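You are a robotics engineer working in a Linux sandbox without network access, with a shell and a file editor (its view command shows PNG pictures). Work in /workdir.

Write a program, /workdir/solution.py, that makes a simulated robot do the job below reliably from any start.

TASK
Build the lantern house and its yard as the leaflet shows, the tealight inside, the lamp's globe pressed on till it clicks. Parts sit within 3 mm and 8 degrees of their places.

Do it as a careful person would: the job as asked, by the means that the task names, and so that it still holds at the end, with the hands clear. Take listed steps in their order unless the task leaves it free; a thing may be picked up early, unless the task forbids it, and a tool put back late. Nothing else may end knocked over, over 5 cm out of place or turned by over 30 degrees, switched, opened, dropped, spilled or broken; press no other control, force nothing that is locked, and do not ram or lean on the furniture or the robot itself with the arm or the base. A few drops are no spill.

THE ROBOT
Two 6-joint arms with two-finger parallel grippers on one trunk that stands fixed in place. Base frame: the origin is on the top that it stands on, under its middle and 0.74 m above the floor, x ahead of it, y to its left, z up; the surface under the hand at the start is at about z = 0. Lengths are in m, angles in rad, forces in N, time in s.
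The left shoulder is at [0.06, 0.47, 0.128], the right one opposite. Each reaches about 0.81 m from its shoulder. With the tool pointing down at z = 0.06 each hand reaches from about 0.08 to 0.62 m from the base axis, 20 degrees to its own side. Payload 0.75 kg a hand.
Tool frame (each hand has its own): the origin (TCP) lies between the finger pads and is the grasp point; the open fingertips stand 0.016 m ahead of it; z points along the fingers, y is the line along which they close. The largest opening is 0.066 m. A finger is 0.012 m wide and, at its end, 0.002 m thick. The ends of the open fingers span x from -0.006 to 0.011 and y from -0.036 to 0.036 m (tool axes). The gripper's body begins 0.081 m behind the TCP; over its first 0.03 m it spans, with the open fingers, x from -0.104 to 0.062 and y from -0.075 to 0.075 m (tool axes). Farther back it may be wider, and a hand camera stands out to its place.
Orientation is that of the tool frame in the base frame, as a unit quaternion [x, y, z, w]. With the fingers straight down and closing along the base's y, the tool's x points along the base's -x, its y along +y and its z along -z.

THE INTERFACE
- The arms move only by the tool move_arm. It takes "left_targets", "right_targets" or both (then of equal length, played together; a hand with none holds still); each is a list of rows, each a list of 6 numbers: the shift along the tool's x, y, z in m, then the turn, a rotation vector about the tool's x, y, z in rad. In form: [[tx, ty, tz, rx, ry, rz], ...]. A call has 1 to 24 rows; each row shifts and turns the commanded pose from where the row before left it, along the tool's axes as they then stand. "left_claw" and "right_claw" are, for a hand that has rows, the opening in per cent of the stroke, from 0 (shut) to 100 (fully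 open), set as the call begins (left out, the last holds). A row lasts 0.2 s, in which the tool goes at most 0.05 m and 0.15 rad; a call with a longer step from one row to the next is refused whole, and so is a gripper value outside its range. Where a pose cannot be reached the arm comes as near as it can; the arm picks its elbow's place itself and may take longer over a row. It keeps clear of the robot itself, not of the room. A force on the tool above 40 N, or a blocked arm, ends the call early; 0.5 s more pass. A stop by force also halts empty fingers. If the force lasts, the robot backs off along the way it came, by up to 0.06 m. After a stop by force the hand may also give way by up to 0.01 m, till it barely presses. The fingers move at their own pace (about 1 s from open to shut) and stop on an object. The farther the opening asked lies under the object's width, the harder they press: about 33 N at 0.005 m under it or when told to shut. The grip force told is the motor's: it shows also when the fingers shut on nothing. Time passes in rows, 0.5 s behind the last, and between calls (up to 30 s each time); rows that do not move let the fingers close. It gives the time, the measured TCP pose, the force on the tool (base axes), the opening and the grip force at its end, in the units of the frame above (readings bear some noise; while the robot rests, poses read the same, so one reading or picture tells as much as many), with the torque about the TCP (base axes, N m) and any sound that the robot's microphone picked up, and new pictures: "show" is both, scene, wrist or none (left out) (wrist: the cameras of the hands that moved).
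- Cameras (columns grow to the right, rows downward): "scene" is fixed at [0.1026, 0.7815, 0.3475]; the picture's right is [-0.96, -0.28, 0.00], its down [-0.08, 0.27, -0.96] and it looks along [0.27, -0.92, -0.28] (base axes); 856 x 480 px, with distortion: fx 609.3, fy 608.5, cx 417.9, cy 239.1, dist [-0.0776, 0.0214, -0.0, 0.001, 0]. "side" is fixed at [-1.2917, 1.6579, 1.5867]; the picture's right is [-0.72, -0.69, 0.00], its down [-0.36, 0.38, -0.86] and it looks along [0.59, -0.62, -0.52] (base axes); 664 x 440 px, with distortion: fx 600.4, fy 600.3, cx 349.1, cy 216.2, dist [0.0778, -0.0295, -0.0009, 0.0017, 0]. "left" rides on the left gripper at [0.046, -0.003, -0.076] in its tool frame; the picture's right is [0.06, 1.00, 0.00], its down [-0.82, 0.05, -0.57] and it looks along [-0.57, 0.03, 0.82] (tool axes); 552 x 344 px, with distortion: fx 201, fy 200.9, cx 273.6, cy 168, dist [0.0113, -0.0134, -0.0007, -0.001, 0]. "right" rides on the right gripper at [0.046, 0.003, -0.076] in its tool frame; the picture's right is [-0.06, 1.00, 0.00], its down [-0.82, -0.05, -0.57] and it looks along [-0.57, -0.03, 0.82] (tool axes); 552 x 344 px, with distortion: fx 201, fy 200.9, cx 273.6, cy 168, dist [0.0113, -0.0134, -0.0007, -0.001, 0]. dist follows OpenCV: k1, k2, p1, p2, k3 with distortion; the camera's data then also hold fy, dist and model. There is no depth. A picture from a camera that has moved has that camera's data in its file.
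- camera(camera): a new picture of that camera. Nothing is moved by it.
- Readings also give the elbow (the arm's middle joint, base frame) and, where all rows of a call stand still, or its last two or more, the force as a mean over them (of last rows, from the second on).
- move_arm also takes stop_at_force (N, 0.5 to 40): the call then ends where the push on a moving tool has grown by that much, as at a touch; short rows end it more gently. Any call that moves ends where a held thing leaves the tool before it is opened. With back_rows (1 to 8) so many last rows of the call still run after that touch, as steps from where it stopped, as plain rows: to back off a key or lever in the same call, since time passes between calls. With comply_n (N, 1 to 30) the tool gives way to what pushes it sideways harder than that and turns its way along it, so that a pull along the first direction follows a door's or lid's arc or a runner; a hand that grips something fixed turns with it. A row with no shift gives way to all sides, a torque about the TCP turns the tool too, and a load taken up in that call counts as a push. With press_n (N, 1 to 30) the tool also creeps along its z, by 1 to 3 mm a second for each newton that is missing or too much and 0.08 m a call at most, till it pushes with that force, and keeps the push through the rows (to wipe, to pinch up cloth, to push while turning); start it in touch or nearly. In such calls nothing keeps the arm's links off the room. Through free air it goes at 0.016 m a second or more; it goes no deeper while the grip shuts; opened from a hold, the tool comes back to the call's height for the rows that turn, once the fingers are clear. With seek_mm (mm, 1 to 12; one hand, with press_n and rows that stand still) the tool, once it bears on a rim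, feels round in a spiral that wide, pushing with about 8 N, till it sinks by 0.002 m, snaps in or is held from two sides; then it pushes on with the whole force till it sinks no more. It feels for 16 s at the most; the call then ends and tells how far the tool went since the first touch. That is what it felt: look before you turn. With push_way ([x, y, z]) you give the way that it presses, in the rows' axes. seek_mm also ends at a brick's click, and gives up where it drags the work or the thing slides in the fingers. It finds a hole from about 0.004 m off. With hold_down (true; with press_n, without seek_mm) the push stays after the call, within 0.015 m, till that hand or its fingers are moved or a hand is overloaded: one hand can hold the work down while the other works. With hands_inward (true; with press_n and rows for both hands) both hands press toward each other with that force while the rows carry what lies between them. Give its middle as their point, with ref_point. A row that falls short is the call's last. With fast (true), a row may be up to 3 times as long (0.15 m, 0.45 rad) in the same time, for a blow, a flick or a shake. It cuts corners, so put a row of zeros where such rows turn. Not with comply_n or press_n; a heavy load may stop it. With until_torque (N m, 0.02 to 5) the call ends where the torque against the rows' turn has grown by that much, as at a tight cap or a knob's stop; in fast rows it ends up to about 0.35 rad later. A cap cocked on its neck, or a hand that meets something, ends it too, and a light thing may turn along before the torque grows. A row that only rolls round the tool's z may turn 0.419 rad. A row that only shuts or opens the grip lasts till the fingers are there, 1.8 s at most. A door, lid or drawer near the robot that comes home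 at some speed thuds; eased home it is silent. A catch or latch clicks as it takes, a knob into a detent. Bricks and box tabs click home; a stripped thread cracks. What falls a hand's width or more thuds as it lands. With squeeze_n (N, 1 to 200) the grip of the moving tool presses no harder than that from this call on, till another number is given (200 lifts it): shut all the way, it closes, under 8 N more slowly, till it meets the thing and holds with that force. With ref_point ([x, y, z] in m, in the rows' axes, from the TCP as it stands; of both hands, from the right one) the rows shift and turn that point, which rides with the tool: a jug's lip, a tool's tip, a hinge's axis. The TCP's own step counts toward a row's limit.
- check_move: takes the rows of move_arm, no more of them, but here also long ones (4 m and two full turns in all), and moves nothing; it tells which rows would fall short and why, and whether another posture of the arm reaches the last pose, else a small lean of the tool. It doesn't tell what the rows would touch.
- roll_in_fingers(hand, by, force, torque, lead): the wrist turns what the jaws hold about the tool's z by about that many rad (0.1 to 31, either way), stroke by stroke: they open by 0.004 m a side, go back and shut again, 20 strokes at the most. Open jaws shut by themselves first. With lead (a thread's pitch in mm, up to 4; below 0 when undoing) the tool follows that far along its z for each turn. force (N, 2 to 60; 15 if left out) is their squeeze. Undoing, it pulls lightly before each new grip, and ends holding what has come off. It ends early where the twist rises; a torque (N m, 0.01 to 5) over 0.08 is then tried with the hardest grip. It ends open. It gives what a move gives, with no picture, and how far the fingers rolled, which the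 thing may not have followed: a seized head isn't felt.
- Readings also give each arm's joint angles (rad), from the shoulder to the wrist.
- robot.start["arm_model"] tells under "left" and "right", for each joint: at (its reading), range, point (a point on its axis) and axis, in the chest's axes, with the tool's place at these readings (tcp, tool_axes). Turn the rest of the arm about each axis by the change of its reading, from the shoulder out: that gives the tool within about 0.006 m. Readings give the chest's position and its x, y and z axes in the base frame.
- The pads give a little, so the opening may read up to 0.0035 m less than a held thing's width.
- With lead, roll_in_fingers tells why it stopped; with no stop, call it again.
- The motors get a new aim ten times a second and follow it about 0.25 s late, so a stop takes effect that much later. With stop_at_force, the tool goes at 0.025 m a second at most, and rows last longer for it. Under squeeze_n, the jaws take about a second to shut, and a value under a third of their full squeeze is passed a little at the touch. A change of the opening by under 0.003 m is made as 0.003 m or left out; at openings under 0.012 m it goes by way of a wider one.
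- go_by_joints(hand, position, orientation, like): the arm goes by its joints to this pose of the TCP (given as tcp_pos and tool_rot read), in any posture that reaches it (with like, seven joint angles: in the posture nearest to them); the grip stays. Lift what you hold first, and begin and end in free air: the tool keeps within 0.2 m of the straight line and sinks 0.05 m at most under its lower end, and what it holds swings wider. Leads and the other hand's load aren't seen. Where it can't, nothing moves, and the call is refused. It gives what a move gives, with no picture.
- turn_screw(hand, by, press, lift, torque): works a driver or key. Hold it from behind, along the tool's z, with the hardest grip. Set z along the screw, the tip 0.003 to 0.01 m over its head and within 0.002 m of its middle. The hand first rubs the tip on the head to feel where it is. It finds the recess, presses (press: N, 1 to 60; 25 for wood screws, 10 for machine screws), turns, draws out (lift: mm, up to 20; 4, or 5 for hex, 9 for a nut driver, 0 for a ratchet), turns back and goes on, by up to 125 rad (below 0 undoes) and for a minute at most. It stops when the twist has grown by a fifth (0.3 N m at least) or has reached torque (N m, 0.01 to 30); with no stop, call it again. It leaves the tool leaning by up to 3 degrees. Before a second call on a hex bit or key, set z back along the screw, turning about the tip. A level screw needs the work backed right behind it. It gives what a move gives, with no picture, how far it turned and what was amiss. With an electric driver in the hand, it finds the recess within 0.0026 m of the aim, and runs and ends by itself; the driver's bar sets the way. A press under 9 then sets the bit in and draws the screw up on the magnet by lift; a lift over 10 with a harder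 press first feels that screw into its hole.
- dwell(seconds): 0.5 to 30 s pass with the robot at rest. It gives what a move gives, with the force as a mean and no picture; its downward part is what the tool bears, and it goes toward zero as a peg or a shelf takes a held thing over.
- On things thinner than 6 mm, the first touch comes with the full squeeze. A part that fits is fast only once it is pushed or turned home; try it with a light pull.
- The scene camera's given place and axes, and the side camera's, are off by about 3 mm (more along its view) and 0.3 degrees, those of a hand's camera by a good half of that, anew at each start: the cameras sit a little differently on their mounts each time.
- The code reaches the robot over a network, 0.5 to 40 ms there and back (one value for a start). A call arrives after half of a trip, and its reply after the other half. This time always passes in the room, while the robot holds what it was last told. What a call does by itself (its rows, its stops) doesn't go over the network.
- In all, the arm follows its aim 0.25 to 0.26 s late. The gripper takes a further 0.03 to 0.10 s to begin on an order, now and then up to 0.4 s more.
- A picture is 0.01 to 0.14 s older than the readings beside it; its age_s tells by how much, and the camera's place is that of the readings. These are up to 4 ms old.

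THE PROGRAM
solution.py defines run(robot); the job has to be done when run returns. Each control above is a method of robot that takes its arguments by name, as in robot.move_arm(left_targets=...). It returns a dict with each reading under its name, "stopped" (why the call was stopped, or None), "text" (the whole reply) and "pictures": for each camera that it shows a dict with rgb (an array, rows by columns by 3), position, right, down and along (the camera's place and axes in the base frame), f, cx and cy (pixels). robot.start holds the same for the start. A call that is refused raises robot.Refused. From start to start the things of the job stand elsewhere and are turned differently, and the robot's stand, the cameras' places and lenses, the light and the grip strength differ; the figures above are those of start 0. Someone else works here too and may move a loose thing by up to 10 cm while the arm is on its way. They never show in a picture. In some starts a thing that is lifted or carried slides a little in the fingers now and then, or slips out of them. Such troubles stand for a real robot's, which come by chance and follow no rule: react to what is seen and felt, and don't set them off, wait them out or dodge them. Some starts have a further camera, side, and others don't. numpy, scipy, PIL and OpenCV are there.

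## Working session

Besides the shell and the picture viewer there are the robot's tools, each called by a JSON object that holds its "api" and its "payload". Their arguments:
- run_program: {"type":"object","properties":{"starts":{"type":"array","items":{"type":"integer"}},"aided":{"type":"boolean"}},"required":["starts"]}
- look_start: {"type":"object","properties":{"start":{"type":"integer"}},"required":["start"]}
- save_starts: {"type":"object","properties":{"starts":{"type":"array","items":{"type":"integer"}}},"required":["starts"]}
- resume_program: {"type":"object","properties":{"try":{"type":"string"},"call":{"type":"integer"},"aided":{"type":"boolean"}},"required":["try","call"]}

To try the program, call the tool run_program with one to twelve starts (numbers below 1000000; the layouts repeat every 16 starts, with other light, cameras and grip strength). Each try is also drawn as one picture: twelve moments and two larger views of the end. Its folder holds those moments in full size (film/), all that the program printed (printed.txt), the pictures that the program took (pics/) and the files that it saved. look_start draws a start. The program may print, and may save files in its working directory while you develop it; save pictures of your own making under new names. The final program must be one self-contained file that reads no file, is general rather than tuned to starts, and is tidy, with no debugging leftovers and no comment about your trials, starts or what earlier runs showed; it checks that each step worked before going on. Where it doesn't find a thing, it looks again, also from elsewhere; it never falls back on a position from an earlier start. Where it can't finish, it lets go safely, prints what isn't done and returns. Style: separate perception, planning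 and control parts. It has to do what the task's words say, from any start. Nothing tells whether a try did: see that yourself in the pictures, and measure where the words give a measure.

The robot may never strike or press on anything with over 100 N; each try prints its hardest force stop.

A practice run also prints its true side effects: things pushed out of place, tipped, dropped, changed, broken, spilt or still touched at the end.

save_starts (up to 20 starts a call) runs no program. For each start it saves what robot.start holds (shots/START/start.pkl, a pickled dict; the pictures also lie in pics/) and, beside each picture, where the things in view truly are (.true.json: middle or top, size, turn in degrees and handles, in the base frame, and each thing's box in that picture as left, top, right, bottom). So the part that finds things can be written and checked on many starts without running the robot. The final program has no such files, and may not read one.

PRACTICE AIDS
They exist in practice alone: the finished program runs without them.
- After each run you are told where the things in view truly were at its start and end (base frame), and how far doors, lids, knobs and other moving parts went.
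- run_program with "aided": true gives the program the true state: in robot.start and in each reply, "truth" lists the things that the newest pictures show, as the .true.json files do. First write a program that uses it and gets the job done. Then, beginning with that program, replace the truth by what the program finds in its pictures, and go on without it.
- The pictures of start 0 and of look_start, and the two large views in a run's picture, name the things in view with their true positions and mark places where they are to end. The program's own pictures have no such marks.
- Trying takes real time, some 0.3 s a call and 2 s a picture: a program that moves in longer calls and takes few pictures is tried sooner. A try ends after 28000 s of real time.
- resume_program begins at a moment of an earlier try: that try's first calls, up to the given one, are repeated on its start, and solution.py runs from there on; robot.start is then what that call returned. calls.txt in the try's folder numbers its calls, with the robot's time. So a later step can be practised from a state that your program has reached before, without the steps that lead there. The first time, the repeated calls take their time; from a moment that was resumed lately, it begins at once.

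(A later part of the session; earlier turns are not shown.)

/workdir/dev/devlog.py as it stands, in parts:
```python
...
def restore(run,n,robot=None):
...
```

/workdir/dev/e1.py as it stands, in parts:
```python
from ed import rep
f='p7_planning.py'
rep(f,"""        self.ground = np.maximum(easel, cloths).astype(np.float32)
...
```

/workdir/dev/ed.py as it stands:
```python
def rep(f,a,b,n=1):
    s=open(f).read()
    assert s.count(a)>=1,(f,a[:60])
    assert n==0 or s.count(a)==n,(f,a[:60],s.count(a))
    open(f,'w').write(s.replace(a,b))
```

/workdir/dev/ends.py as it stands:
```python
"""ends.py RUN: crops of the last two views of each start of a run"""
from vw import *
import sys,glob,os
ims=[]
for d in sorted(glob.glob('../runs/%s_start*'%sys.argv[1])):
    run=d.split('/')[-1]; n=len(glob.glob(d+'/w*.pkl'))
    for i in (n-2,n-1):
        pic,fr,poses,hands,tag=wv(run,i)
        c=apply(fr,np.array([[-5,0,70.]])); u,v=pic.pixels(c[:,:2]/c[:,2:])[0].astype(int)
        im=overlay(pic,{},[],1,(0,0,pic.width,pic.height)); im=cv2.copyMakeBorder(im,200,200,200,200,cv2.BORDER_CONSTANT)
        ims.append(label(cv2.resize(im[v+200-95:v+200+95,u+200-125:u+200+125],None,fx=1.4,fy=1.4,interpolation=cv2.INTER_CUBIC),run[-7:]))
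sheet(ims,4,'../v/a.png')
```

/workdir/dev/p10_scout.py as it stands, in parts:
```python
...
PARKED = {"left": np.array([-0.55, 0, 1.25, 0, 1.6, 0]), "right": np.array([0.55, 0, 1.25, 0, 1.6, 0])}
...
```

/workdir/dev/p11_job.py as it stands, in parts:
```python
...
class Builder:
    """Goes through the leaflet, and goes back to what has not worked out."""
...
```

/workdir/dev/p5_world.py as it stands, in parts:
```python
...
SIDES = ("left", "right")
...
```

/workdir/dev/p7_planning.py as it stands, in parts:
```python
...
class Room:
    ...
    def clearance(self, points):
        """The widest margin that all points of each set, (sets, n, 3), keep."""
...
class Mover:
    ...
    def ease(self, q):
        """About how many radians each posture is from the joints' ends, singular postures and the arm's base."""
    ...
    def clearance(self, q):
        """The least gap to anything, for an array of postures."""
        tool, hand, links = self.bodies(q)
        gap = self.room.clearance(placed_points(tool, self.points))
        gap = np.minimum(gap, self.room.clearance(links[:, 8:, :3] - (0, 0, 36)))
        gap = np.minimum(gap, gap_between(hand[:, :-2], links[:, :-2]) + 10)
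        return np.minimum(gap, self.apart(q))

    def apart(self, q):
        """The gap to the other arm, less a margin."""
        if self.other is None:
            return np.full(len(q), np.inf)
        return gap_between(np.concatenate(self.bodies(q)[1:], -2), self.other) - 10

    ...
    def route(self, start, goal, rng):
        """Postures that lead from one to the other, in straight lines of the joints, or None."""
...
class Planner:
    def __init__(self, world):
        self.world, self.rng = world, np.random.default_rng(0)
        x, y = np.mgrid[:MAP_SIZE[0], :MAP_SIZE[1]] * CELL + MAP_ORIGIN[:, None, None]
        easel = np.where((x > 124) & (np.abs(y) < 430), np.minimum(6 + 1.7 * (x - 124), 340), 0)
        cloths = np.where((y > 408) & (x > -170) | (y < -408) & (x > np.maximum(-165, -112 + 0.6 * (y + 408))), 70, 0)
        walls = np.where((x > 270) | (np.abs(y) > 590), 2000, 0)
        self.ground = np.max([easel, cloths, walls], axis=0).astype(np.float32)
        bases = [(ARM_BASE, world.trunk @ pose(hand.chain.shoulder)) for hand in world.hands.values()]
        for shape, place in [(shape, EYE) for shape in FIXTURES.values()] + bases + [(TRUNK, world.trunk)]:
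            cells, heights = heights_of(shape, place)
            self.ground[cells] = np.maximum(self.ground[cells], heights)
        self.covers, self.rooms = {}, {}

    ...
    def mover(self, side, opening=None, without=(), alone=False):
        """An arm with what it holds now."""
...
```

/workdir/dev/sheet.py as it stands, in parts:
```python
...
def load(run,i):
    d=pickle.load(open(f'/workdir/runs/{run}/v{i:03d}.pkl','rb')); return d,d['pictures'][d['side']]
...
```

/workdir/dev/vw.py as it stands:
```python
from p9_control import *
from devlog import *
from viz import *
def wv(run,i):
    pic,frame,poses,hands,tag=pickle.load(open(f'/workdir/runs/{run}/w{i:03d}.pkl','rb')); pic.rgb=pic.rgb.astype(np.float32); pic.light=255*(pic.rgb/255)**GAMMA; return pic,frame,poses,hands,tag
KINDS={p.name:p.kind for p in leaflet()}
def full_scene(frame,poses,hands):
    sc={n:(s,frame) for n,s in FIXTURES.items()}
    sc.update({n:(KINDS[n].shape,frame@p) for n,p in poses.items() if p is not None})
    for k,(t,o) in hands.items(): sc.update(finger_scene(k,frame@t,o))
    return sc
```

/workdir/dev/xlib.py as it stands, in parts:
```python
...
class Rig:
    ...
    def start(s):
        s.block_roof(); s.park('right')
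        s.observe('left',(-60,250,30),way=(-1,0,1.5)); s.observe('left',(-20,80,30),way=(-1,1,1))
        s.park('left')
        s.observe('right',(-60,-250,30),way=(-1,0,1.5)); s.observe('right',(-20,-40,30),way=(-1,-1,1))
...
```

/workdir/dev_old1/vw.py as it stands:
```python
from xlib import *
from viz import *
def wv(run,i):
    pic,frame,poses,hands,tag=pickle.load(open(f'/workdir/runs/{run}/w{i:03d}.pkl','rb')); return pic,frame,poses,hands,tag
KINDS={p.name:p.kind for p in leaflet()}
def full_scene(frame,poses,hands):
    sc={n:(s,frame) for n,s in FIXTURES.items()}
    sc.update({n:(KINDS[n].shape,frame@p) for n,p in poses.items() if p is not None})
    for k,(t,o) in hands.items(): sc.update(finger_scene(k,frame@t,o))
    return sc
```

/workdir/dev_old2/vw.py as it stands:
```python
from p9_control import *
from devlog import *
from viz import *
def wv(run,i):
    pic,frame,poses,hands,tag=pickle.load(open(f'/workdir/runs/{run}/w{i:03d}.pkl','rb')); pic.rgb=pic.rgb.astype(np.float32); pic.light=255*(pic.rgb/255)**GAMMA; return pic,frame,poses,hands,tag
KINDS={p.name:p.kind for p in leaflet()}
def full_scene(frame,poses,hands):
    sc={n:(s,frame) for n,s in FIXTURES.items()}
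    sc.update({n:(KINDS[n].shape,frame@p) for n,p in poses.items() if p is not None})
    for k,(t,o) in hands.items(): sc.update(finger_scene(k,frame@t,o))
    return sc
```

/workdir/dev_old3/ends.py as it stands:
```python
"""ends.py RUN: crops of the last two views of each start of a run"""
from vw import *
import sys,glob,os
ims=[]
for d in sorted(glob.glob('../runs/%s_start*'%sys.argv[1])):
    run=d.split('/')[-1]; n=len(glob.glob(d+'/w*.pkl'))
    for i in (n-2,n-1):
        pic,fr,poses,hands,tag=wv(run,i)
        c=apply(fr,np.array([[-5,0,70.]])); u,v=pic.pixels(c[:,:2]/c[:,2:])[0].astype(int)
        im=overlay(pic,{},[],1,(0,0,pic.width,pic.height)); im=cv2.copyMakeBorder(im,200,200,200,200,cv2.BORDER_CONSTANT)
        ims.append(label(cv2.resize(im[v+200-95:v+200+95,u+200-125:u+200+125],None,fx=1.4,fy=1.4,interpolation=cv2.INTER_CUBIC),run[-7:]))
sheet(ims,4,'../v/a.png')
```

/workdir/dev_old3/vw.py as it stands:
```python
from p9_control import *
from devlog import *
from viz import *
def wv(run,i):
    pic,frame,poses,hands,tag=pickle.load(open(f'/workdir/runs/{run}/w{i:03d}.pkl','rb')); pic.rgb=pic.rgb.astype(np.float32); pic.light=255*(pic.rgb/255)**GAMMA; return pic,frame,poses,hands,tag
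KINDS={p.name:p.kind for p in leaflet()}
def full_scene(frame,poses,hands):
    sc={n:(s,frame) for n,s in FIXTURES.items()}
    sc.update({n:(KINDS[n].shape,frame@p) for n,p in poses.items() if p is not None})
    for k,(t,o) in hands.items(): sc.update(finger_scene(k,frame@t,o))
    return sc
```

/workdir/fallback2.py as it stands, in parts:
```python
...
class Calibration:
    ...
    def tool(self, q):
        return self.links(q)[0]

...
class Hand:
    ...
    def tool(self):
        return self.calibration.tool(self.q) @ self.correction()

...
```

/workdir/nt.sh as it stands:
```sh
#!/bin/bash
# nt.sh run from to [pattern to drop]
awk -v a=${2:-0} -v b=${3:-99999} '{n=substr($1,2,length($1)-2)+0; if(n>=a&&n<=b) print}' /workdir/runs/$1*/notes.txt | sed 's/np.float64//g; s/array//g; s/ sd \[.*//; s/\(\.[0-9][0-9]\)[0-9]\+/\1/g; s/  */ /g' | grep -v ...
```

```bash
cd /workdir; cat dev/p5_world.py; cat dev/devlog.py; ls runs/036_start174 runs/036_start174/pics | head -40
```

```text
from p4_kinematics import *
#--
# =====================================================================================
# Perception: what is known about the hands and the parts
# =====================================================================================

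SIDES = ("left", "right")
EYE = np.eye(4)
PLATE_PLAY = spread_of((0.6, 0.6, 0.1), (0.04, 0.04, 0.25))


class Kind:
    """A kind of part: its shape, which stands on its origin, and the turns that leave it looking the same."""

    def __init__(self, solids, turns=2):
        self.shape, self.flat, self.round = Shape(solids, 1.0), turns == 2, turns > 2
        self.turns = np.array([turn(Z, 360 * k / turns) for k in range(turns)])
        self.box = np.array([self.shape.boxes[:, 0].min(0) + 0.1, self.shape.boxes[:, 1].max(0) - 0.1])
        self.middle, self.radius = self.box.mean(0), np.linalg.norm(self.box[1] - self.box[0]) / 2
        points, self.foot = self.shape.points, self.box[0] * Z
        self.points = points[np.unique(np.round(points / 4), axis=0, return_index=True)[1]]
        corners = np.concatenate([solid.quads.reshape(-1, 3) for solid in solids])
        corners = corners[np.unique(np.round(corners, 1), axis=0, return_index=True)[1]]
        self.rim = np.concatenate([corners[ConvexHull(corners).vertices], self.points[::1 + len(self.points) // 150]])
        self.top = 1e3 - min(self.shape.cast(np.array([x, 0, 1e3]), -Z[None] + 1e-9)[0][0] for x in (0, 4.2))
        self.skin = None

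    def nearest(self, place, like):
        """Of the poses that look the same as this one, that which is nearest to another."""
        r = (inverse(place) @ like)[:3, :3]
        angle = np.degrees(np.arctan2(r[1, 0] - r[0, 1], r[0, 0] + r[1, 1]))
        step = 360 / len(self.turns)
        return place @ turn(Z, angle if self.round else step * np.round(angle / step))


ROUND = 24
TEALIGHT = Kind(tealight_solids(), ROUND)
DOOR_WALL = Kind(wall_solids(73, ()))
BACK_WALL = Kind(wall_solids(73, (-14, 14)))
SHORT_WALL = Kind(wall_solids(57, (0,)))
TABBED_FIR = Kind(tabbed_fir_solids())
POINTED_FIR = Kind(pointed_fir_solids())
FENCE = Kind(fence_solids())
LAMP = Kind(lamp_solids(), ROUND)
GLOBE = Kind(globe_solids(), ROUND)
ROOF = Kind(roof_solids(), 1)
CHIMNEY = Kind(chimney_solids(), ROUND)
BARE_ROOF, PEG = Shape(roof_solids()[:-1]), Shape(roof_solids()[-1:], 0.7)


class Part:
    """One part: where the leaflet wants it, on which other part it sits, and where it is, if that is known."""

    def __init__(self, name, kind, wanted, place=None, seat=None, after=()):
        self.name, self.kind, self.wanted, self.place, self.seat = name, kind, wanted, place, seat
        self.after = [*after, seat] if seat else after
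        self.hand, self.in_hand, self.width = None, None, None
        self.last_seen, self.doubted_at, self.tried = None, None, []
        self.measured, self.placed = place is not None, False

    @property
    def pose(self):
        return self.hand.tool @ self.in_hand if self.hand else self.place

    @property
    def middle(self):
        return self.last_seen if self.pose is None else apply(self.pose, self.kind.middle)

    @property
    def goal(self):
        """Its place on the part that bears it, as that one really stands."""
        if not (self.seat and self.seat.placed):
            return self.wanted
        return self.seat.kind.nearest(self.seat.place, self.seat.wanted) @ inverse(self.seat.wanted) @ self.wanted

    def offset(self):
        """Its shift and turn from its goal."""
        return to_vector(inverse(self.kind.nearest(self.goal, self.pose)) @ self.pose)

    def beyond(self, place):
        """How far its foot is from where this pose has it."""
        return apply(self.pose, self.kind.foot) - apply(place, self.kind.foot)

    def error(self):
        """How many millimetres it is beside and above its place in the leaflet, and how many degrees off."""
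        off = to_vector(inverse(self.wanted) @ self.kind.nearest(self.pose, self.wanted))
        return np.array([np.hypot(*off[:2]), abs(off[2]), np.degrees(np.linalg.norm(off[3:]))])

    def lose(self, guess=None):
        self.last_seen = self.middle
        self.hand, self.place, self.measured, self.placed = None, guess, False, False


def leaflet():
    """The parts in the order in which they go in, with their places in the kit's holders."""
    def at(x, y, z, yaw=90):
        return shift(x, y, z) @ turn(Z, yaw)

    sunk = PLATE_TOP - SLOT_DEPTH
    tealight = Part("tealight", TEALIGHT, at(HOUSE_X, 0, PLATE_TOP))
    walls = [Part(f"wall {i + 1}", kind, at(HOUSE_X + x, y, PLATE_TOP, yaw), at(-158 + 68 * i, 320, MAT_TOP), after=[tealight])
             for i, (kind, x, y, yaw) in enumerate(((DOOR_WALL, -32, 0, 90), (BACK_WALL, 32, 0, 90),
                                                    (SHORT_WALL, 0, -40, 0), (SHORT_WALL, 0, 40, 0)))]
    tabbed = [Part(f"tabbed fir half {i + 1}", TABBED_FIR, at(x, y, sunk - 1), at(-88 + 68 * i, -215, MAT_TOP))
              for i, (x, y) in enumerate(FIR_SLOTS)]
    pointed = [Part(f"pointed fir half {i + 1}", POINTED_FIR, at(x, y, PLATE_TOP, 0), at(-88 + 68 * i, -320, MAT_TOP), tabbed[i])
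               for i, (x, y) in enumerate(FIR_SLOTS)]
    fences = [Part(f"fence {i + 1}", FENCE, at(x, y, sunk, yaw), at(-22 - 68 * i, 210, HOLDER_TOP - SLOT_DEPTH))
              for i, (x, y, yaw) in enumerate(FENCE_SLOTS)]
    lamp = Part("lamp post", LAMP, at(*LAMP_HOLE, sunk), at(-168, -260, HOLDER_TOP - SLOT_DEPTH))
    globe = Part("globe", GLOBE, lamp.wanted @ shift(z=74.7 + GLOBE_FLAT), seat=lamp)
    roof = Part("roof", ROOF, at(HOUSE_X, 0, PLATE_TOP + WALL_HEIGHT - 7, -90), after=walls)
    chimney = Part("chimney", CHIMNEY, roof.wanted @ shift(34, 0, 53.2), seat=roof)
    return [tealight, *walls, *tabbed, *pointed, *fences, lamp, globe, roof, chimney]


def opposite(side):
    return SIDES[side == "left"]


def read_pose(reply, side):
    return pose(np.array(reply[side + "_tcp_pos"]) * 1000, Rotation.from_quat(reply[side + "_tool_rot"]).as_matrix())


def finger_scene(prefix, tool, opening):
    return {f"{prefix} {name} {side}": (shapes[side], tool @ shift(y=side * opening / 2))
            for name, shapes in (("finger", FINGERS), ("knuckle", KNUCKLES)) for side in (1, -1)}


def link_pose(start, end, across):
    along = unit(end - start)
    return pose(start, np.c_[np.cross(across, along), across, along])


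class Hand:
    """What is known about one arm."""

    def __init__(self, start, side, base):
        self.side, self.chain = side, Chain(start, side)
        self.read(start)
        picture = Picture(start["pictures"][side])
        told = inverse(picture.told) @ self.reading
        fit = Fit([(picture, finger_scene("own", told, self.opening), told)], ["own finger 1", "own finger -1"],
                  spread_of(2, 0.2), blind=("arm",)).search().refine()
        self.calibration = Calibration(self.chain, base, inverse(told @ fit.motion))
        self.seen_at, self.residue = self.q, EYE

    def read(self, reply):
        self.reading = read_pose(reply, self.side)
        self.q = self.chain.solve(self.reading, 0)
        self.opening = reply[self.side + "_grip_width"] * 1000
        self.force = np.array(reply[self.side + "_wrist_force"], float)

    def holds(self, part):
        return self.opening > 0.5 * part.width

    def correction(self):
        """What the last picture showed beyond the calibration; it holds near that posture."""
        return from_vector(to_vector(self.residue) * np.exp(-np.sum((self.q - self.seen_at) ** 2) / 0.3))

    @property
    def tool(self):
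        return self.calibration.tool(self.q) @ self.correction()

    def solve(self, tool):
        return self.calibration.solve(tool @ inverse(self.correction()))

    def scene(self):
        _, points, axes = self.calibration.links(self.q)
        tool = self.tool
        return {**finger_scene(self.side, tool, self.opening), self.side + " hand": (HAND_BODY, tool),
                self.side + " base": (ARM_BASE, pose(points[1])),
                self.side + " upper arm": (LINK, link_pose(points[1], points[2], axes[1])),
                self.side + " forearm": (LINK, link_pose(points[2], points[4], axes[1]))}


class View:
    """A picture, and the pose of the kit's frame in its camera's."""

    def __init__(self, picture, frame, scene):
        self.picture, self.frame, self.others = picture, frame, scene

    def scene(self, **changes):
        return {name: (shape, self.frame @ place) for name, (shape, place) in {**self.others, **changes}.items()}

    @property
    def eye(self):
        return inverse(self.frame)[:3, 3]

    def shows(self, points, reach):
        """Which of these points lie in the picture, within reach and behind nothing that is known."""
        seen = apply(self.frame, points)
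        shown = self.picture.holds(seen, 12) & (np.linalg.norm(seen, axis=1) < reach)
        shown[shown] = cast(self.scene(), seen[shown, :2] / seen[shown, 2:])[0] > seen[shown, 2]
        return shown


class World:
    """The kit, the parts and the hands, in the kit's frame."""

    def __init__(self, start):
        self.parts = leaflet()
        self.hands, self.trunk = {}, None
        picture = Picture(start["pictures"]["scene"])
        self.scene_frame = inverse(picture.told) @ shift(400)
        for tries, blurs, spread in ((6000, (6, 4, 2.5, 1.5), spread_of((60, 60, 3), (0.4, 0.4, 4))),
                                     (1500, (3, 1.5, 1), spread_of(6, 0.7))):
            view = View(picture, self.scene_frame, self.scene())
            fit = Fit([(picture, view.scene(), view.frame)], list(view.others), spread).search(tries, blurs).refine()
            self.scene_frame = view.frame @ fit.motion
        self.match = fit.match
        base = inverse(self.scene_frame) @ inverse(picture.told)
        self.trunk = shift(*base[:2, 3]) @ turn(Z, np.degrees(np.arctan2(base[1, 0], base[0, 0])))
        self.hands = {side: Hand(start, side, self.trunk) for side in SIDES}

    def read(self, reply):
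        for hand in self.hands.values():
            hand.read(reply)

    def part(self, name):
        return next(part for part in self.parts if part.name == name)

    def scene(self):
        scene = {name: (shape, EYE) for name, shape in FIXTURES.items()}
        scene.update({part.name: (part.kind.shape, part.pose) for part in self.parts if part.pose is not None})
        for hand in self.hands.values():
            scene.update(hand.scene())
        if self.hands:
            scene["trunk"] = (TRUNK, self.trunk)
        return scene

    def view(self, camera, data):
        """Takes in a picture. A hand's camera finds its own pose from the kit, which calibrates that arm."""
        picture = Picture(data)
        if camera not in self.hands:
            view = View(picture, self.scene_frame, self.scene())
            fit = Fit([(picture, view.scene(), view.frame)], list(FIXTURES), spread_of(1, 0.1)).refine((3, 2))
            view.frame = self.scene_frame = view.frame @ fit.motion
            return view
        hand = self.hands[camera]
        expected, spread = hand.calibration.expect(hand.q)
        view = View(picture, inverse(expected), self.scene())
        carried = [name for name in view.others if name.startswith(camera)]
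        carried += [part.name for part in self.parts if part.hand is hand]
        blur = picture.f * np.sqrt(np.trace(spread[3:, 3:]) + np.trace(spread[:3, :3]) / 200 ** 2)
        fit = Fit([(picture, view.scene(), EYE)], list(FIXTURES), 4 * spread)
        if blur > 1.2:
            rough = Fit(fit.views, [name for name in view.others if name not in carried], 2 * spread)
            fit.motion = rough.search(*((4000, (6, 4, 2.5, 1.5, 1)) if blur > 6 else (600, (2.5, 1.5, 1)))).motion
        fit.refine((5, 3, 2) if blur > 1.2 else (3, 2))
        hand.seen_at, hand.residue = hand.q, EYE
        view.match, view.count, view.moved = fit.match, fit.count, to_vector(fit.motion)  #dbg
        if fit.match > 0.45 and fit.count > 40:
            found = expected @ inverse(fit.motion)
            hand.calibration.learn(hand.q, found, fit.spread)
            # The plate has some play between its cleats, and it is the plate that the parts have to meet.
            play = Fit([(picture, fit.scene(fit.views[0]), inverse(found))], ["plate"], PLATE_PLAY).refine((2.5, 2))
            view.moved = np.r_[to_vector(play.motion)[:2], play.count, 0, 0, to_vector(play.motion)[5]]  #dbg
            found = inverse(play.motion) @ found
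            hand.residue = inverse(hand.calibration.tool(hand.q)) @ found @ inverse(hand.calibration.mount)
        view.frame, view.others = inverse(hand.tool @ hand.calibration.mount), self.scene()
        return view


def fit_part(views, part, place, spread, pivot=None, search=False):
    """Fits a part's pose to some views. The spread is in the part's own axes, about the pivot."""
    centre = place @ pose(part.kind.middle if pivot is None else pivot)
    seen = [(view.picture, view.scene(**{part.name: (part.kind.shape, place)}), view.frame @ centre) for view in views]
    near, wide, far = (Fit(seen, [part.name], spread, gap=2.0) for _ in range(3))
    fits = [wide.refine((4, 2.5, 2))]
    if search and wide.match < 0.85:
        fits += [near.refine((2, 2)), far.search().refine((3, 2))]
    fit = max(fits, key=Fit.support)
    fit.pose = centre @ fit.motion @ inverse(centre) @ place
    note('fit', part.name, 'm', fit.match, 'n', fit.count, vec(to_vector(fit.motion)), 'sd', vec(np.sqrt(np.diag(fit.spread))))  #dbg
    return fit
import pickle,time,os,numpy as np
class Logged:
    """records every call and reply"""
    def __init__(s,robot):
        s.robot,s.start,s.Refused=robot,robot.start,robot.Refused; s.n=0; s.f=open('log.pkl','wb'); s.t0=time.time(); s.dump('start',{},robot.start); STATE['robot']=s
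    def dump(s,name,kw,r): pickle.dump((name,kw,r if name=='start' or r is None else {k:v for k,v in r.items() if k!='pictures'},time.time()-s.t0),s.f); s.f.flush()
    def mark(s,tag,**kw): s.dump('mark',dict(tag=tag,**kw),None)
    def __getattr__(s,name):
        if name.startswith('__'): raise AttributeError(name)
        def call(**kw):
            r=getattr(s.robot,name)(**kw); s.n+=1; s.last=r; s.dump(name,kw,r); return r
        return call
def read_log(run):
    f=open(f'/workdir/runs/{run}/log.pkl','rb')
    while True:
        try: yield pickle.load(f)
        except EOFError: return
def extra(r): return [l for l in r['text'].split('\n') if l and not l.startswith(('t:','left_','right_','chest','left joints','right joints','stops so far'))]
def vec(v): return np.round(np.r_[v[:3],np.degrees(v[3:])],2).tolist()
STATE=dict(n=0,t0=time.time(),robot=None)
np.set_printoptions(suppress=True,precision=2,linewidth=200)
def note(*a):
    if a:
        r=STATE['robot']
        with open('notes.txt','a') as f: print('[%d]'%(r.n if r else 0),*[('%.2f'%x if isinstance(x,float) else x) for x in a],file=f)
def keep(view,w,side):
    pic=view.picture; import copy; p=copy.copy(pic); p.rgb=pic.rgb.astype(np.uint8); p.light=None
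    pickle.dump((p,view.frame,{q.name:q.pose for q in w.parts},{k:(h.tool,h.opening) for k,h in w.hands.items()},side),open('w%03d.pkl'%STATE['n'],'wb'))
    note('view',STATE['n'],side,'m %.2f n %d'%(view.match,view.count),vec(view.moved)); STATE['n']+=1
def _singles():
    import p5_world
    return {k:v for k,v in vars(p5_world).items() if isinstance(v,p5_world.Kind)}
def checkpoint(b,tag):
    S={id(v):k for k,v in _singles().items()}; r=STATE['robot']; S[id(r)]='robot'
    class P(pickle.Pickler):
        def persistent_id(s,o): return S.get(id(o))
    b.planner.rooms={}; rep={s:a.reply for s,a in b.crew.arms.items()}
    for a in b.crew.arms.values(): a.reply={k:v for k,v in a.reply.items() if k!='pictures'}
    with open('c%04d.pkl'%r.n,'wb') as f: P(f).dump(b)
    note('=====',tag,'%.0fs'%(time.time()-r.t0))
def restore(run,n,robot=None):
    S=_singles(); S['robot']=robot
    class U(pickle.Unpickler):
        def persistent_load(s,k): return S[k]
    if robot is not None: robot.n=n
    b=U(open('/workdir/runs/%s/c%04d.pkl'%(run,n),'rb')).load()
    import p11_job as J
    p=J.Planner(b.world); b.planner.ground=p.ground; b.planner.rooms={}
    b.handler=J.Handler(b.world,b.planner,b.crew,b.scout)
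    for q in b.world.parts:
        if not hasattr(q,'doubted_at'):
            q.doubted_at=None; q.measured=q.measured or q.placed
        if not hasattr(q,'tried'): q.tried=[]
        q.wanted=next(r.wanted for r in J.leaflet() if r.name==q.name)
    for a in b.crew.arms.values():
        if not hasattr(a,'sag'): a.sag=None; a.astray=True
    return b
runs/036_start174:
c0001.pkl
c0002.pkl
c0003.pkl
c0004.pkl
c0005.pkl
c0006.pkl
c0007.pkl
c0008.pkl
c0009.pkl
c0010.pkl
c0011.pkl
c0012.pkl
c0013.pkl
c0014.pkl
c0015.pkl
c0016.pkl
c0017.pkl
c0018.pkl
c0019.pkl
c0020.pkl
c0021.pkl
c0022.pkl
c0023.pkl
c0024.pkl
c0025.pkl
c0026.pkl
c0027.pkl
c0028.pkl
c0029.pkl
c0030.pkl
c0031.pkl
c0032.pkl
c0033.pkl
c0034.pkl
c0035.pkl
c0036.pkl
c0037.pkl
c0038.pkl
c0039.pkl
```

```bash
cd /workdir/dev; cat > t50.py <<'E'
import sys
from p11_job import *
from devlog import *
b=restore('036_start174',1)
w=b.world
print(w.match, w.trunk.round(1), w.scene_frame.round(2))
for s in SIDES:
    h=w.hands[s]; m=b.planner.mover(s)
    print(s,h.q,h.tool[:3,3],m.clearance(h.q[None]),m.ease(h.q[None]),m.clearance(PARKED[s][None]),m.ease(PARKED[s][None]), m.apart(h.q[None]), m.apart(PARKED[s][None]))
E
python3 t50.py; ls ../runs/036_start174/pics | head; ls ../runs/036_start174 | grep -v '^c0' | head -20
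```

```text
0.8043940467753367 [[   1.     0.     0.  -425.3]
 [  -0.     1.     0.    85.9]
 [   0.     0.     1.     0. ]
 [   0.     0.     0.     1. ]] [[  -0.95   -0.32   -0.    -81.26]
 [  -0.11    0.33   -0.94   62.99]
 [   0.3    -0.89   -0.35 1153.88]
 [   0.      0.      0.      1.  ]]
left [ 0.   -0.07  1.73 -0.    1.49  0.  ] [-24.82 553.07 209.87] [-1.] [-0.31] [26.] [-0.01] [580.36] [382.16]
right [ 0.55  0.01  1.25  0.    1.6  -0.  ] [ -17.56 -177.65  327.76] [26.] [0.52] [26.] [0.52] [580.36] [582.13]
000_left.json
000_left.png
000_right.json
000_right.png
000_scene.json
000_scene.png
000_side.json
000_side.png
082_right.json
082_right.png
calls.txt
film
film.png
log.pkl
notes.txt
pics
printed.txt
solution.py
w000.pkl
w001.pkl
w002.pkl
w003.pkl
w004.pkl
w005.pkl
w006.pkl
w007.pkl
w008.pkl
w009.pkl
w010.pkl
w011.pkl
```

View /workdir/runs/036_start174/pics/000_side.png

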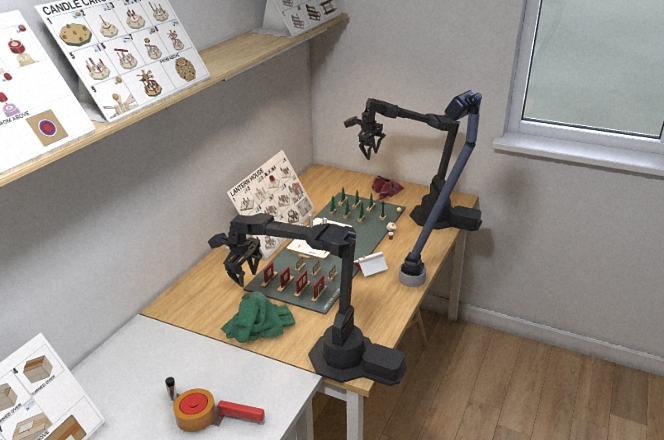

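```bash
cd /workdir; grep -l "force" runs/03[45]*/notes.txt | head; grep -n "stopped: " runs/03[45]*/notes.txt | grep -v "out of reach" | cut -c1-220 | head
```

```text
runs/034_start142/notes.txt
runs/035_start149/notes.txt
runs/034_start142/notes.txt:242:[197] TROUBLE the right arm was stopped: stopped in row 8 (right hand): the force on the tool passed its limit at 40 N (the readings are from after the stop); the commanded pose is now the
runs/035_start149/notes.txt:197:[132] TROUBLE the right arm was stopped: stopped in row 15 (right hand): the force on the tool passed its limit at 40 N (the readings are from after the stop); the commanded pose is now th
```

```bash
cd /workdir/dev; python3 - <<'E'
from ed import rep
rep('p7_planning.py','(x > 270) | (np.abs(y) > 590)','(x > 270) | (y < -590)')
E
ls ../shots | tr '\n' ' '; cat > t51.py <<'E'
import sys,pickle,os,time
from p11_job import *
from multiprocessing import Pool
def one(n):
    st=pickle.load(open(f'/workdir/shots/{n}/start.pkl','rb'))
    class R: start=st; Refused=Exception
    b=Builder(R); w=b.world; out=[f'{n} L{int(n)%16} m {w.match:.2f} trunk {w.trunk[:2,3].round()}']
    for s in SIDES:
        h=w.hands[s]; m=b.planner.mover(s)
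        r=m.route(h.q,PARKED[s],b.planner.rng)
        out.append(f'{s} tool {h.tool[:3,3].round()} cl {m.clearance(h.q[None])[0]} ease {m.ease(h.q[None])[0]:.2f} pe {m.ease(PARKED[s][None])[0]:.2f} route {None if r is None else len(r)}')
    return ' | '.join(out)
if __name__=='__main__':
    ns=sorted(os.listdir('/workdir/shots'),key=int)
    with Pool(4) as p:
        for o in p.imap(one,ns): print(o)
E
nproc; mkdir -p /tmp/w && cd /tmp/w && PYTHONPATH=/workdir/dev OMP_NUM_THREADS=1 python3 /workdir/dev/t51.py
```

```text
0 1 10 11 12 13 14 15 2 3 4 5 6 7 8 9 2Traceback (most recent call last):
  File "/workdir/dev/t51.py", line 2, in <module>
    from p11_job import *
  File "/workdir/dev/p11_job.py", line 1, in <module>
    from p10_scout import *
  File "/workdir/dev/p10_scout.py", line 1, in <module>
    from p9_control import *
  File "/workdir/dev/p9_control.py", line 1, in <module>
    from p8_grips import *
  File "/workdir/dev/p8_grips.py", line 1, in <module>
    from p7_planning import *
  File "/workdir/dev/p7_planning.py", line 1, in <module>
    from p6_finding import *
  File "/workdir/dev/p6_finding.py", line 1, in <module>
    from p5_world import *
  File "/workdir/dev/p5_world.py", line 1, in <module>
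    from p4_kinematics import *
  File "/workdir/dev/p4_kinematics.py", line 1, in <module>
    from p3_vision import *
  File "/workdir/dev/p3_vision.py", line 1, in <module>
    from p2_models import *
  File "/workdir/dev/p2_models.py", line 1, in <module>
    from p1_geometry import *
  File "/workdir/dev/p1_geometry.py", line 4, in <module>
    import cv2
ModuleNotFoundError: No module named 'cv2'
```

```bash
cd /tmp/w; echo $PYTHONPATH; PYTHONPATH=/workdir/dev:$PYTHONPATH OMP_NUM_THREADS=1 python3 /workdir/dev/t51.py
```

```text
0 L0 m 0.84 trunk [-421.   34.] | left tool [-77. 106. 248.] cl 26.0 ease 0.22 pe 0.52 route 1 | right tool [ -82. -202.  261.] cl 26.0 ease 0.42 pe 0.52 route 1
1 L1 m 0.79 trunk [-424.   32.] | left tool [-73. 114. 225.] cl 26.0 ease 0.34 pe 0.52 route 1 | right tool [-118. -137.  290.] cl 26.0 ease 0.31 pe 0.52 route 1
2 L2 m 0.83 trunk [-428.   34.] | left tool [-85. 128. 225.] cl 26.0 ease 0.39 pe 0.51 route 1 | right tool [ -75. -203.  226.] cl 26.0 ease 0.54 pe 0.52 route 1
3 L3 m 0.84 trunk [-364.  -16.] | left tool [-30.  77. 225.] cl 26.0 ease 0.38 pe 0.52 route 1 | right tool [ -64. -195.  281.] cl 26.0 ease 0.33 pe 0.52 route 1
4 L4 m 0.75 trunk [-379.   29.] | left tool [-89.  55. 265.] cl 25.3521933168186 ease -0.16 pe 0.47 route 1 | right tool [ -15. -288.  246.] cl 26.0 ease 0.46 pe 0.52 route 1
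5 L5 m 0.77 trunk [-379.   36.] | left tool [-81.  44. 227.] cl 26.0 ease 0.03 pe 0.47 route 1 | right tool [ -40. -214.  250.] cl 26.0 ease 0.47 pe 0.52 route 1
6 L6 m 0.75 trunk [-419.   29.] | left tool [-68.  74. 222.] cl 25.985779330453923 ease -0.26 pe 0.49 route 1 | right tool [ -58. -306.  301.] cl 26.0 ease 0.31 pe 0.52 route 1
7 L7 m 0.84 trunk [-432.   33.] | left tool [-75.  71. 221.] cl 26.0 ease 0.07 pe 0.52 route 1 | right tool [-129. -169.  316.] cl 26.0 ease 0.23 pe 0.52 route 1
8 L8 m 0.85 trunk [-422.   34.] | left tool [-77. 125. 227.] cl 26.0 ease 0.35 pe 0.48 route 1 | right tool [-152. -180.  312.] cl 26.0 ease 0.27 pe 0.52 route 1
9 L9 m 0.77 trunk [-422.   31.] | left tool [-75. 132. 223.] cl 26.0 ease 0.36 pe 0.52 route 1 | right tool [-134. -158.  290.] cl 26.0 ease 0.33 pe 0.52 route 1
10 L10 m 0.83 trunk [-427.   35.] | left tool [-71.  95. 222.] cl 26.0 ease 0.22 pe 0.52 route 1 | right tool [  -2. -335.  225.] cl 26.0 ease 0.54 pe 0.52 route 1
11 L11 m 0.85 trunk [-376.  -19.] | left tool [-27.  66. 225.] cl 26.0 ease 0.35 pe 0.52 route 1 | right tool [  -7. -225.  226.] cl 26.0 ease 0.50 pe 0.52 route 1
12 L12 m 0.86 trunk [-413.   38.] | left tool [-79. 105. 225.] cl 26.0 ease 0.33 pe 0.44 route 1 | right tool [-144. -186.  304.] cl 26.0 ease 0.29 pe 0.52 route 1
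13 L13 m 0.84 trunk [-428.   36.] | left tool [-76. 131. 223.] cl 26.0 ease 0.38 pe 0.52 route 1 | right tool [ -72. -180.  224.] cl 26.0 ease 0.52 pe 0.52 route 1
14 L14 m 0.82 trunk [-423.   85.] | left tool [-24. 553. 278.] cl 26.0 ease -0.33 pe -0.02 route 1 | right tool [-147. -285.  280.] cl 26.0 ease 0.17 pe 0.52 route 1
15 L15 m 0.81 trunk [-425.   91.] | left tool [-68. 120. 222.] cl 26.0 ease -0.21 pe -0.01 route 1 | right tool [-103. -182.  302.] cl 26.0 ease 0.30 pe 0.52 route 1
```

```bash
cd /workdir/dev; python3 ends.py 036; cd ..; for r in runs/036*; do echo $r $(grep -c TROUBLE $r/notes.txt) $(tail -1 $r/printed.txt | cut -c1-80) $(tail -1 $r/calls.txt); done; grep -h TROUBLE runs/036_start1{6*,70,71,72,73}/notes.txt | cut -c1-100
```

```text
runs/036_start160 1 The lantern house and its yard are built. 621 1346.7 s move_arm
runs/036_start161 0 The lantern house and its yard are built. 627 1388.9 s move_arm
runs/036_start162 1 The lantern house and its yard are built. 858 1963.1 s move_arm
runs/036_start166 0 The lantern house and its yard are built. 708 1585.6 s move_arm
runs/036_start167 0 The lantern house and its yard are built. 671 1450.2 s move_arm
runs/036_start168 0 The lantern house and its yard are built. 724 1611.1 s move_arm
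runs/036_start169 2 The lantern house and its yard are built. 675 1515.9 s move_arm
runs/036_start170 2 The lantern house and its yard are built. 778 1743.7 s move_arm
runs/036_start171 0 The lantern house and its yard are built. 707 1533.6 s move_arm
runs/036_start172 0 The lantern house and its yard are built. 609 1281.2 s move_arm
runs/036_start173 0 The lantern house and its yard are built. 669 1420.1 s move_arm
runs/036_start174 192 Not done: tealight, wall 1, wall 2, wall 3, wall 4, tabbed fir half 1, tabbed fi 949 2701.6 s move_arm
[548] TROUBLE the roof does not seem to be where it was 
[123] TROUBLE the tealight did not go in 
[41] TROUBLE the tealight has slid too far in the fingers 
[51] TROUBLE the tealight was not seen in the fingers 
[230] TROUBLE the wall 4 does not seem to be where it was 
[387] TROUBLE the pointed fir half 1 does not seem to be where it was 
```

View /workdir/v/a.png

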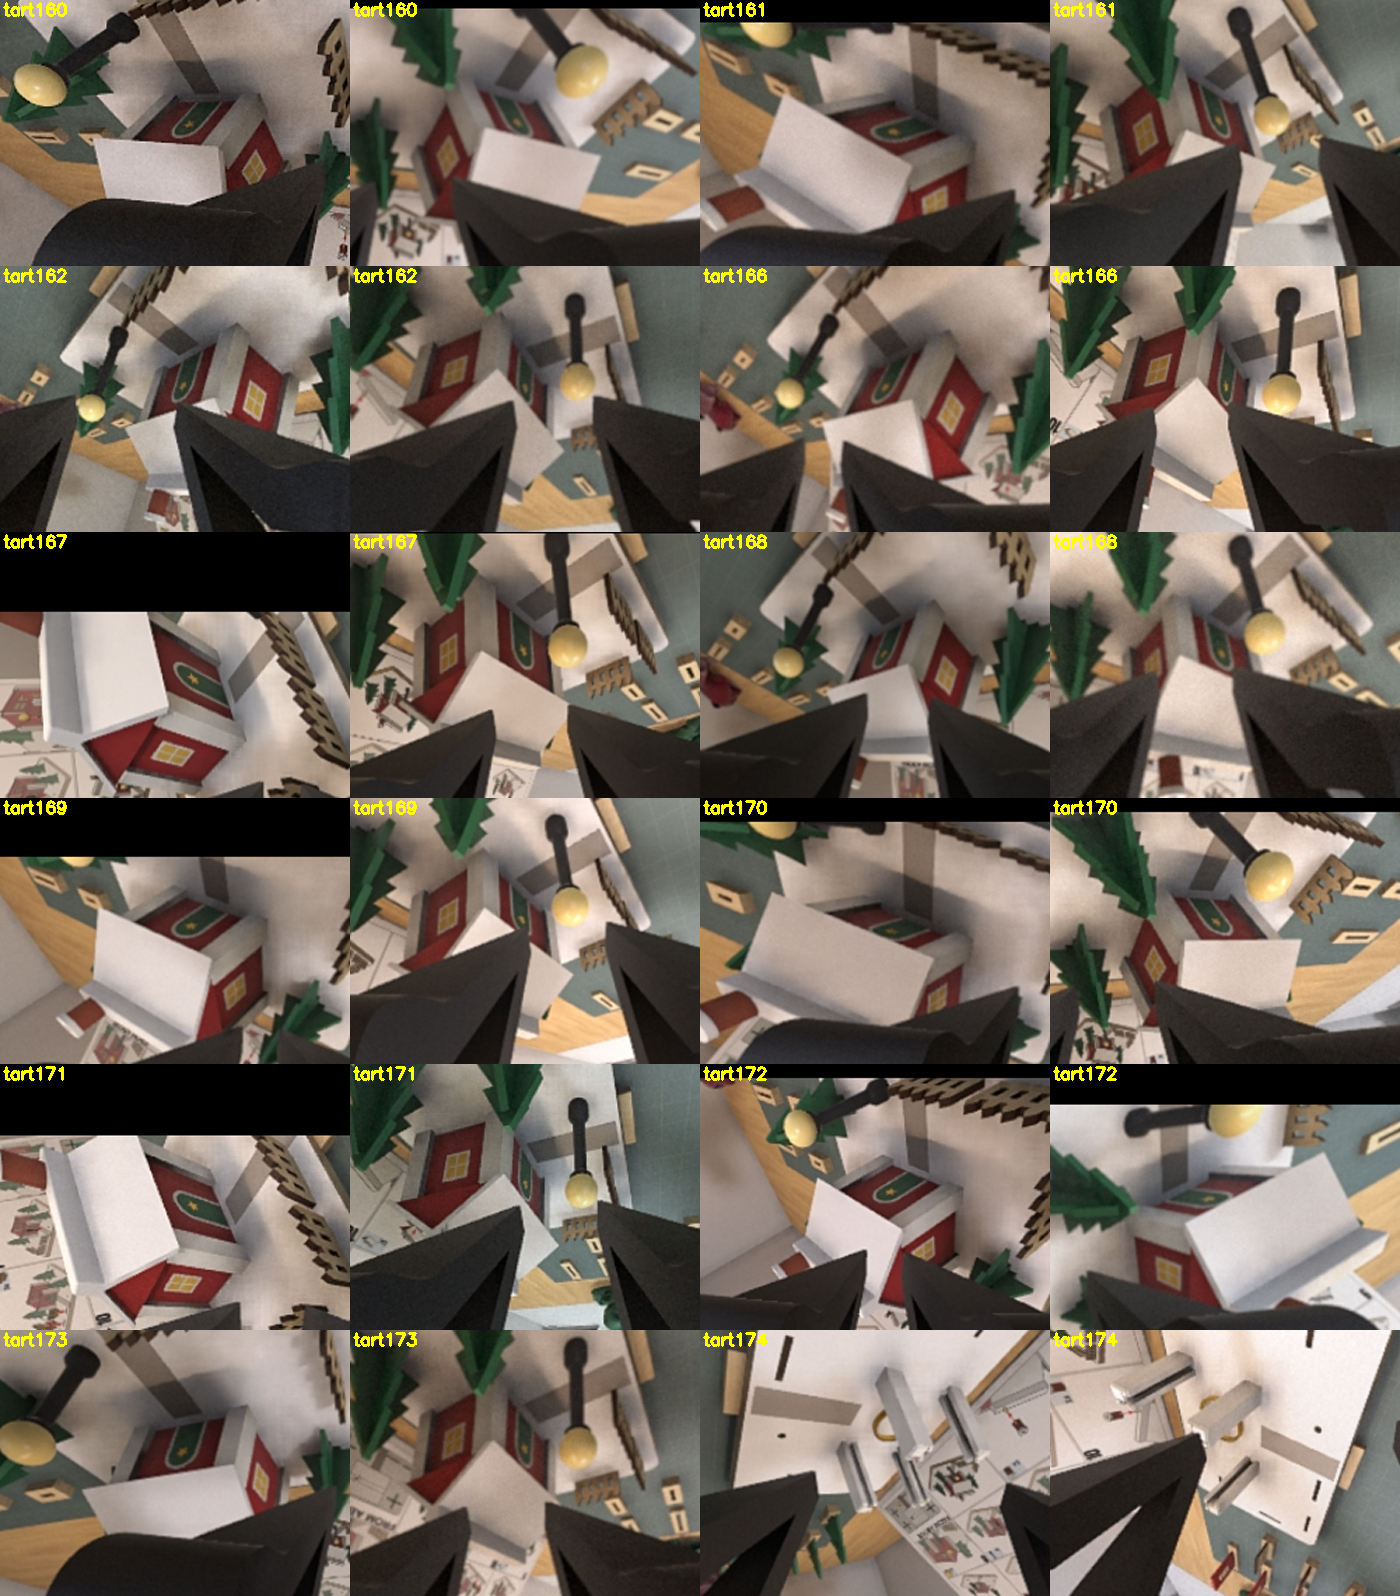

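```bash
cd /workdir; ./nt.sh 036_start169 20 95 'home|survey|stops' | cut -c1-150 | head -120
```

```text
[21] view 6 right m 0.80 n 508 [0.32, -0.03, 220.0, 0.0, 0.0, -0.14]
[23] view 7 right m 0.91 n 396 [-0.05, -0.06, 153.0, 0.0, 0.0, 0.01]
[23] fit roof m 0.96 n 220 [0.63, -0.02, -0.84, -0.02, -0.22, -1.21]
[23] fit roof m 0.98 n 223 [-0.05, -0.0, -0.18, -0.0, 0.02, 0.01]
[23] peg [13.0, -12.0]
[23] fit tealight m 0.00 n 0 [0.0, 0.0, 0.0, 0.0, 0.0, 0.0]
[23] fit tealight m 0.00 n 0 [0.0, 0.0, 0.0, 0.0, 0.0, 0.0]
[23] fit tealight m 0.00 n 0 [0.0, 0.0, 0.0, -0.0, 0.0, 0.0]
[23] fit tealight m 0.00 n 0 [0.0, 0.0, 0.0, 0.0, 0.0, 0.0]
[23] fit tealight m 0.34 n 16 [0.65, -2.11, 0.09, 1.33, -0.79, 0.08]
[23] fit tealight m 0.48 n 23 [-2.5, 1.11, -1.23, 1.2, 2.7, 0.32]
[23] fit tealight m 0.57 n 24 [2.62, 0.0, -2.13, -0.26, -4.27, 0.02]
[23] fit tealight m 0.18 n 18 [0.75, -1.11, -0.33, -3.72, 0.35, -0.11]
[23] fit tealight m 0.32 n 19 [-0.03, -0.48, -0.19, -0.47, -0.15, 0.11]
[23] fit tealight m 0.50 n 24 [2.26, 1.33, 0.24, 1.01, -0.02, -0.24]
[23] fit tealight m 0.47 n 42 [-0.22, 1.51, 0.86, 6.54, 2.97, 0.36]
[23] fit tealight m 0.82 n 93 [-1.48, 0.53, -0.49, 1.07, 2.98, 0.74]
[23] fit tealight m 0.65 n 76 [-1.23, 0.89, -0.11, 0.0, 0.03, 0.18]
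[23] fit chimney m 0.06 n 2 [-1.41, 0.85, 1.05, -2.6, -1.75, 0.37]
[23] fit chimney m 0.17 n 1 [0.08, -0.16, -0.36, 0.32, 0.41, -0.04]
[23] fit chimney m 0.24 n 5 [-0.02, -0.03, 0.05, -0.05, 0.15, -0.02]
[23] fit chimney m 0.00 n 0 [1.57, 0.81, 1.8, 0.72, -2.57, -0.09]
[23] fit chimney m 0.11 n 5 [0.5, 0.15, 0.17, -0.39, -1.29, 0.06]
[23] fit chimney m 0.30 n 13 [-0.11, -1.09, 0.98, -2.62, -1.37, 0.05]
[23] fit chimney m 0.78 n 46 [0.05, -0.84, -0.04, -0.95, 0.27, -0.03]
[23] fit chimney m 0.79 n 46 [0.01, 0.06, 0.01, -0.02, 0.01, 0.02]
[23] fit chimney m 0.00 n 0 [0.0, 0.0, 0.0, 0.0, 0.0, 0.0]
[23] fit chimney m 0.50 n 9 [-0.13, 0.56, 0.09, -0.04, 0.64, -0.07]
[23] darkness 0.00 0.00
[23] fit globe m 0.60 n 18 [0.3, 0.13, -0.03, 0.13, -0.02, 0.01]
[23] ===== tealight 186s
[25] view 8 right m 0.90 n 495 [0.03, -0.04, 286.0, 0.0, 0.0, -0.02]
[27] view 9 right m 0.84 n 470 [-0.21, -0.04, 321.0, 0.0, 0.0, -0.09]
[27] fit tealight m 0.80 n 248 [-0.51, 0.42, -0.17, 0.64, -0.5, 1.77]
[27] fit tealight m 0.71 n 222 [0.1, -0.07, 0.38, -0.04, -0.08, -0.04]
[27] fit tealight m 0.72 n 222 [-1.7, 1.33, 0.79, -0.23, -2.28, -0.42]
[27] fit tealight m 0.70 n 218 [-0.01, 0.04, 0.39, 0.07, -0.05, -0.68]
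[27] find tealight ((2.08), 0.71, 222, ([-153.92, -184.92, 26.88]), ([-0., -0., 1.]))
[27] plan tealight right 4.96 direct 4.96 [-0. 0. 12.] [-0.07 0.11 -0.99]
[29] view 10 right m 0.97 n 169 [-0.02, -0.09, 73.0, 0.0, 0.0, 0.02]
[29] fit tealight m 0.88 n 150 [0.71, -0.33, 0.78, 0.98, 0.8, 0.08]
[29] fit tealight m 0.86 n 147 [-0.3, 0.38, 0.3, 0.07, 0.02, 0.18]
[31] miss [ 1.52 0.56 -0.96]
[32] miss [ 0.1 0.88 -0.56]
[33] miss [-0.22 -0.39 -0.76]
[34] closed tealight 36.10 37
[38] view 11 right m 0.70 n 589 [-0.01, -0.0, 512.0, 0.0, 0.0, 0.01]
[41] view 12 left m 0.84 n 424 [0.03, -0.0, 286.0, 0.0, 0.0, 0.01]
[41] fit tealight m 0.42 n 99 [-0.58, 0.81, 0.8, -2.89, -0.42, -0.15]
[41] fit tealight m 0.57 n 106 [0.23, -1.38, 4.07, 16.86, 10.62, -0.2]
[41] TROUBLE the tealight has slid too far in the fingers 
[41] ===== trouble 278s
[50] view 13 right m 1.00 n 13 [0.2, -0.1, -0.35, 0.1, 0.06, 0.02]
[51] view 14 left m 0.78 n 309 [0.18, -0.04, 189.0, 0.0, 0.0, 0.02]
[51] fit tealight m 0.40 n 94 [1.11, -0.69, -2.16, 5.58, 1.59, 0.02]
[51] fit tealight m 0.37 n 100 [0.71, 0.21, -4.17, -1.95, -3.71, 0.08]
[51] TROUBLE the tealight was not seen in the fingers 
[51] ===== trouble 376s
[57] view 15 right m 0.90 n 291 [-0.09, -0.03, 204.0, 0.0, 0.0, -0.08]
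[58] view 16 left m 0.86 n 414 [0.04, -0.02, 349.0, 0.0, 0.0, 0.03]
[58] fit tealight m 0.45 n 126 [1.06, -1.27, -2.54, -10.23, -4.28, 0.14]
[58] fit tealight m 0.75 n 226 [1.47, -1.29, -3.34, -16.37, -9.78, -0.45]
[60] view 17 right m 0.93 n 262 [-0.04, -0.02, 207.0, 0.0, 0.0, -0.02]
[61] view 18 left m 0.90 n 368 [0.02, 0.01, 271.0, 0.0, 0.0, 0.05]
[61] fit tealight m 0.67 n 194 [-0.38, 0.44, -0.03, 1.31, 0.11, 0.14]
[62] miss [ 0.79 1.14 -0.41]
[63] miss [0.43 0.63 0.69]
[64] closed tealight 36.70 37
[71] view 19 left m 0.00 n 0 [0.0, 0.0, 0.0, 0.0, 0.0, 0.0]
[72] view 20 right m 0.90 n 240 [-0.25, -0.07, 189.0, 0.0, 0.0, -0.12]
[72] fit tealight m 0.75 n 203 [-0.69, 0.22, -1.62, -1.16, -3.95, 0.01]
[74] view 21 left m 0.00 n 0 [0.0, 0.0, 0.0, 0.0, 0.0, 0.0]
[75] view 22 right m 0.88 n 255 [-0.18, -0.04, 209.0, 0.0, 0.0, -0.08]
[75] fit tealight m 0.77 n 216 [0.21, 0.02, 0.24, -0.11, 0.2, -0.07]
[76] miss [ 1.13 0.84 -3.91]
[77] miss [-0.94 0.1 -0.06]
[78] miss [ 0.26 0.5 -1.19]
[79] miss [-0.15 0.42 0.18]
[80] closed tealight 36.70 37
[87] view 23 right m 0.67 n 565 [0.0, -0.01, 482.0, 0.0, 0.0, 0.03]
[90] view 24 left m 0.83 n 362 [0.01, -0.0, 276.0, 0.0, 0.0, -0.01]
[90] fit tealight m 0.74 n 199 [-0.01, 0.69, -0.14, 2.39, 2.84, -0.02]
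[91] miss [ 2.35 -0.44 -3.07]
[92] miss [-1.03 0.95 -2.92]
[93] miss [-1.27 0.23 -1.29]
[94] miss [-1.03 -1.32 -3.58]
[95] miss [-0.21 1.05 1.42]
```

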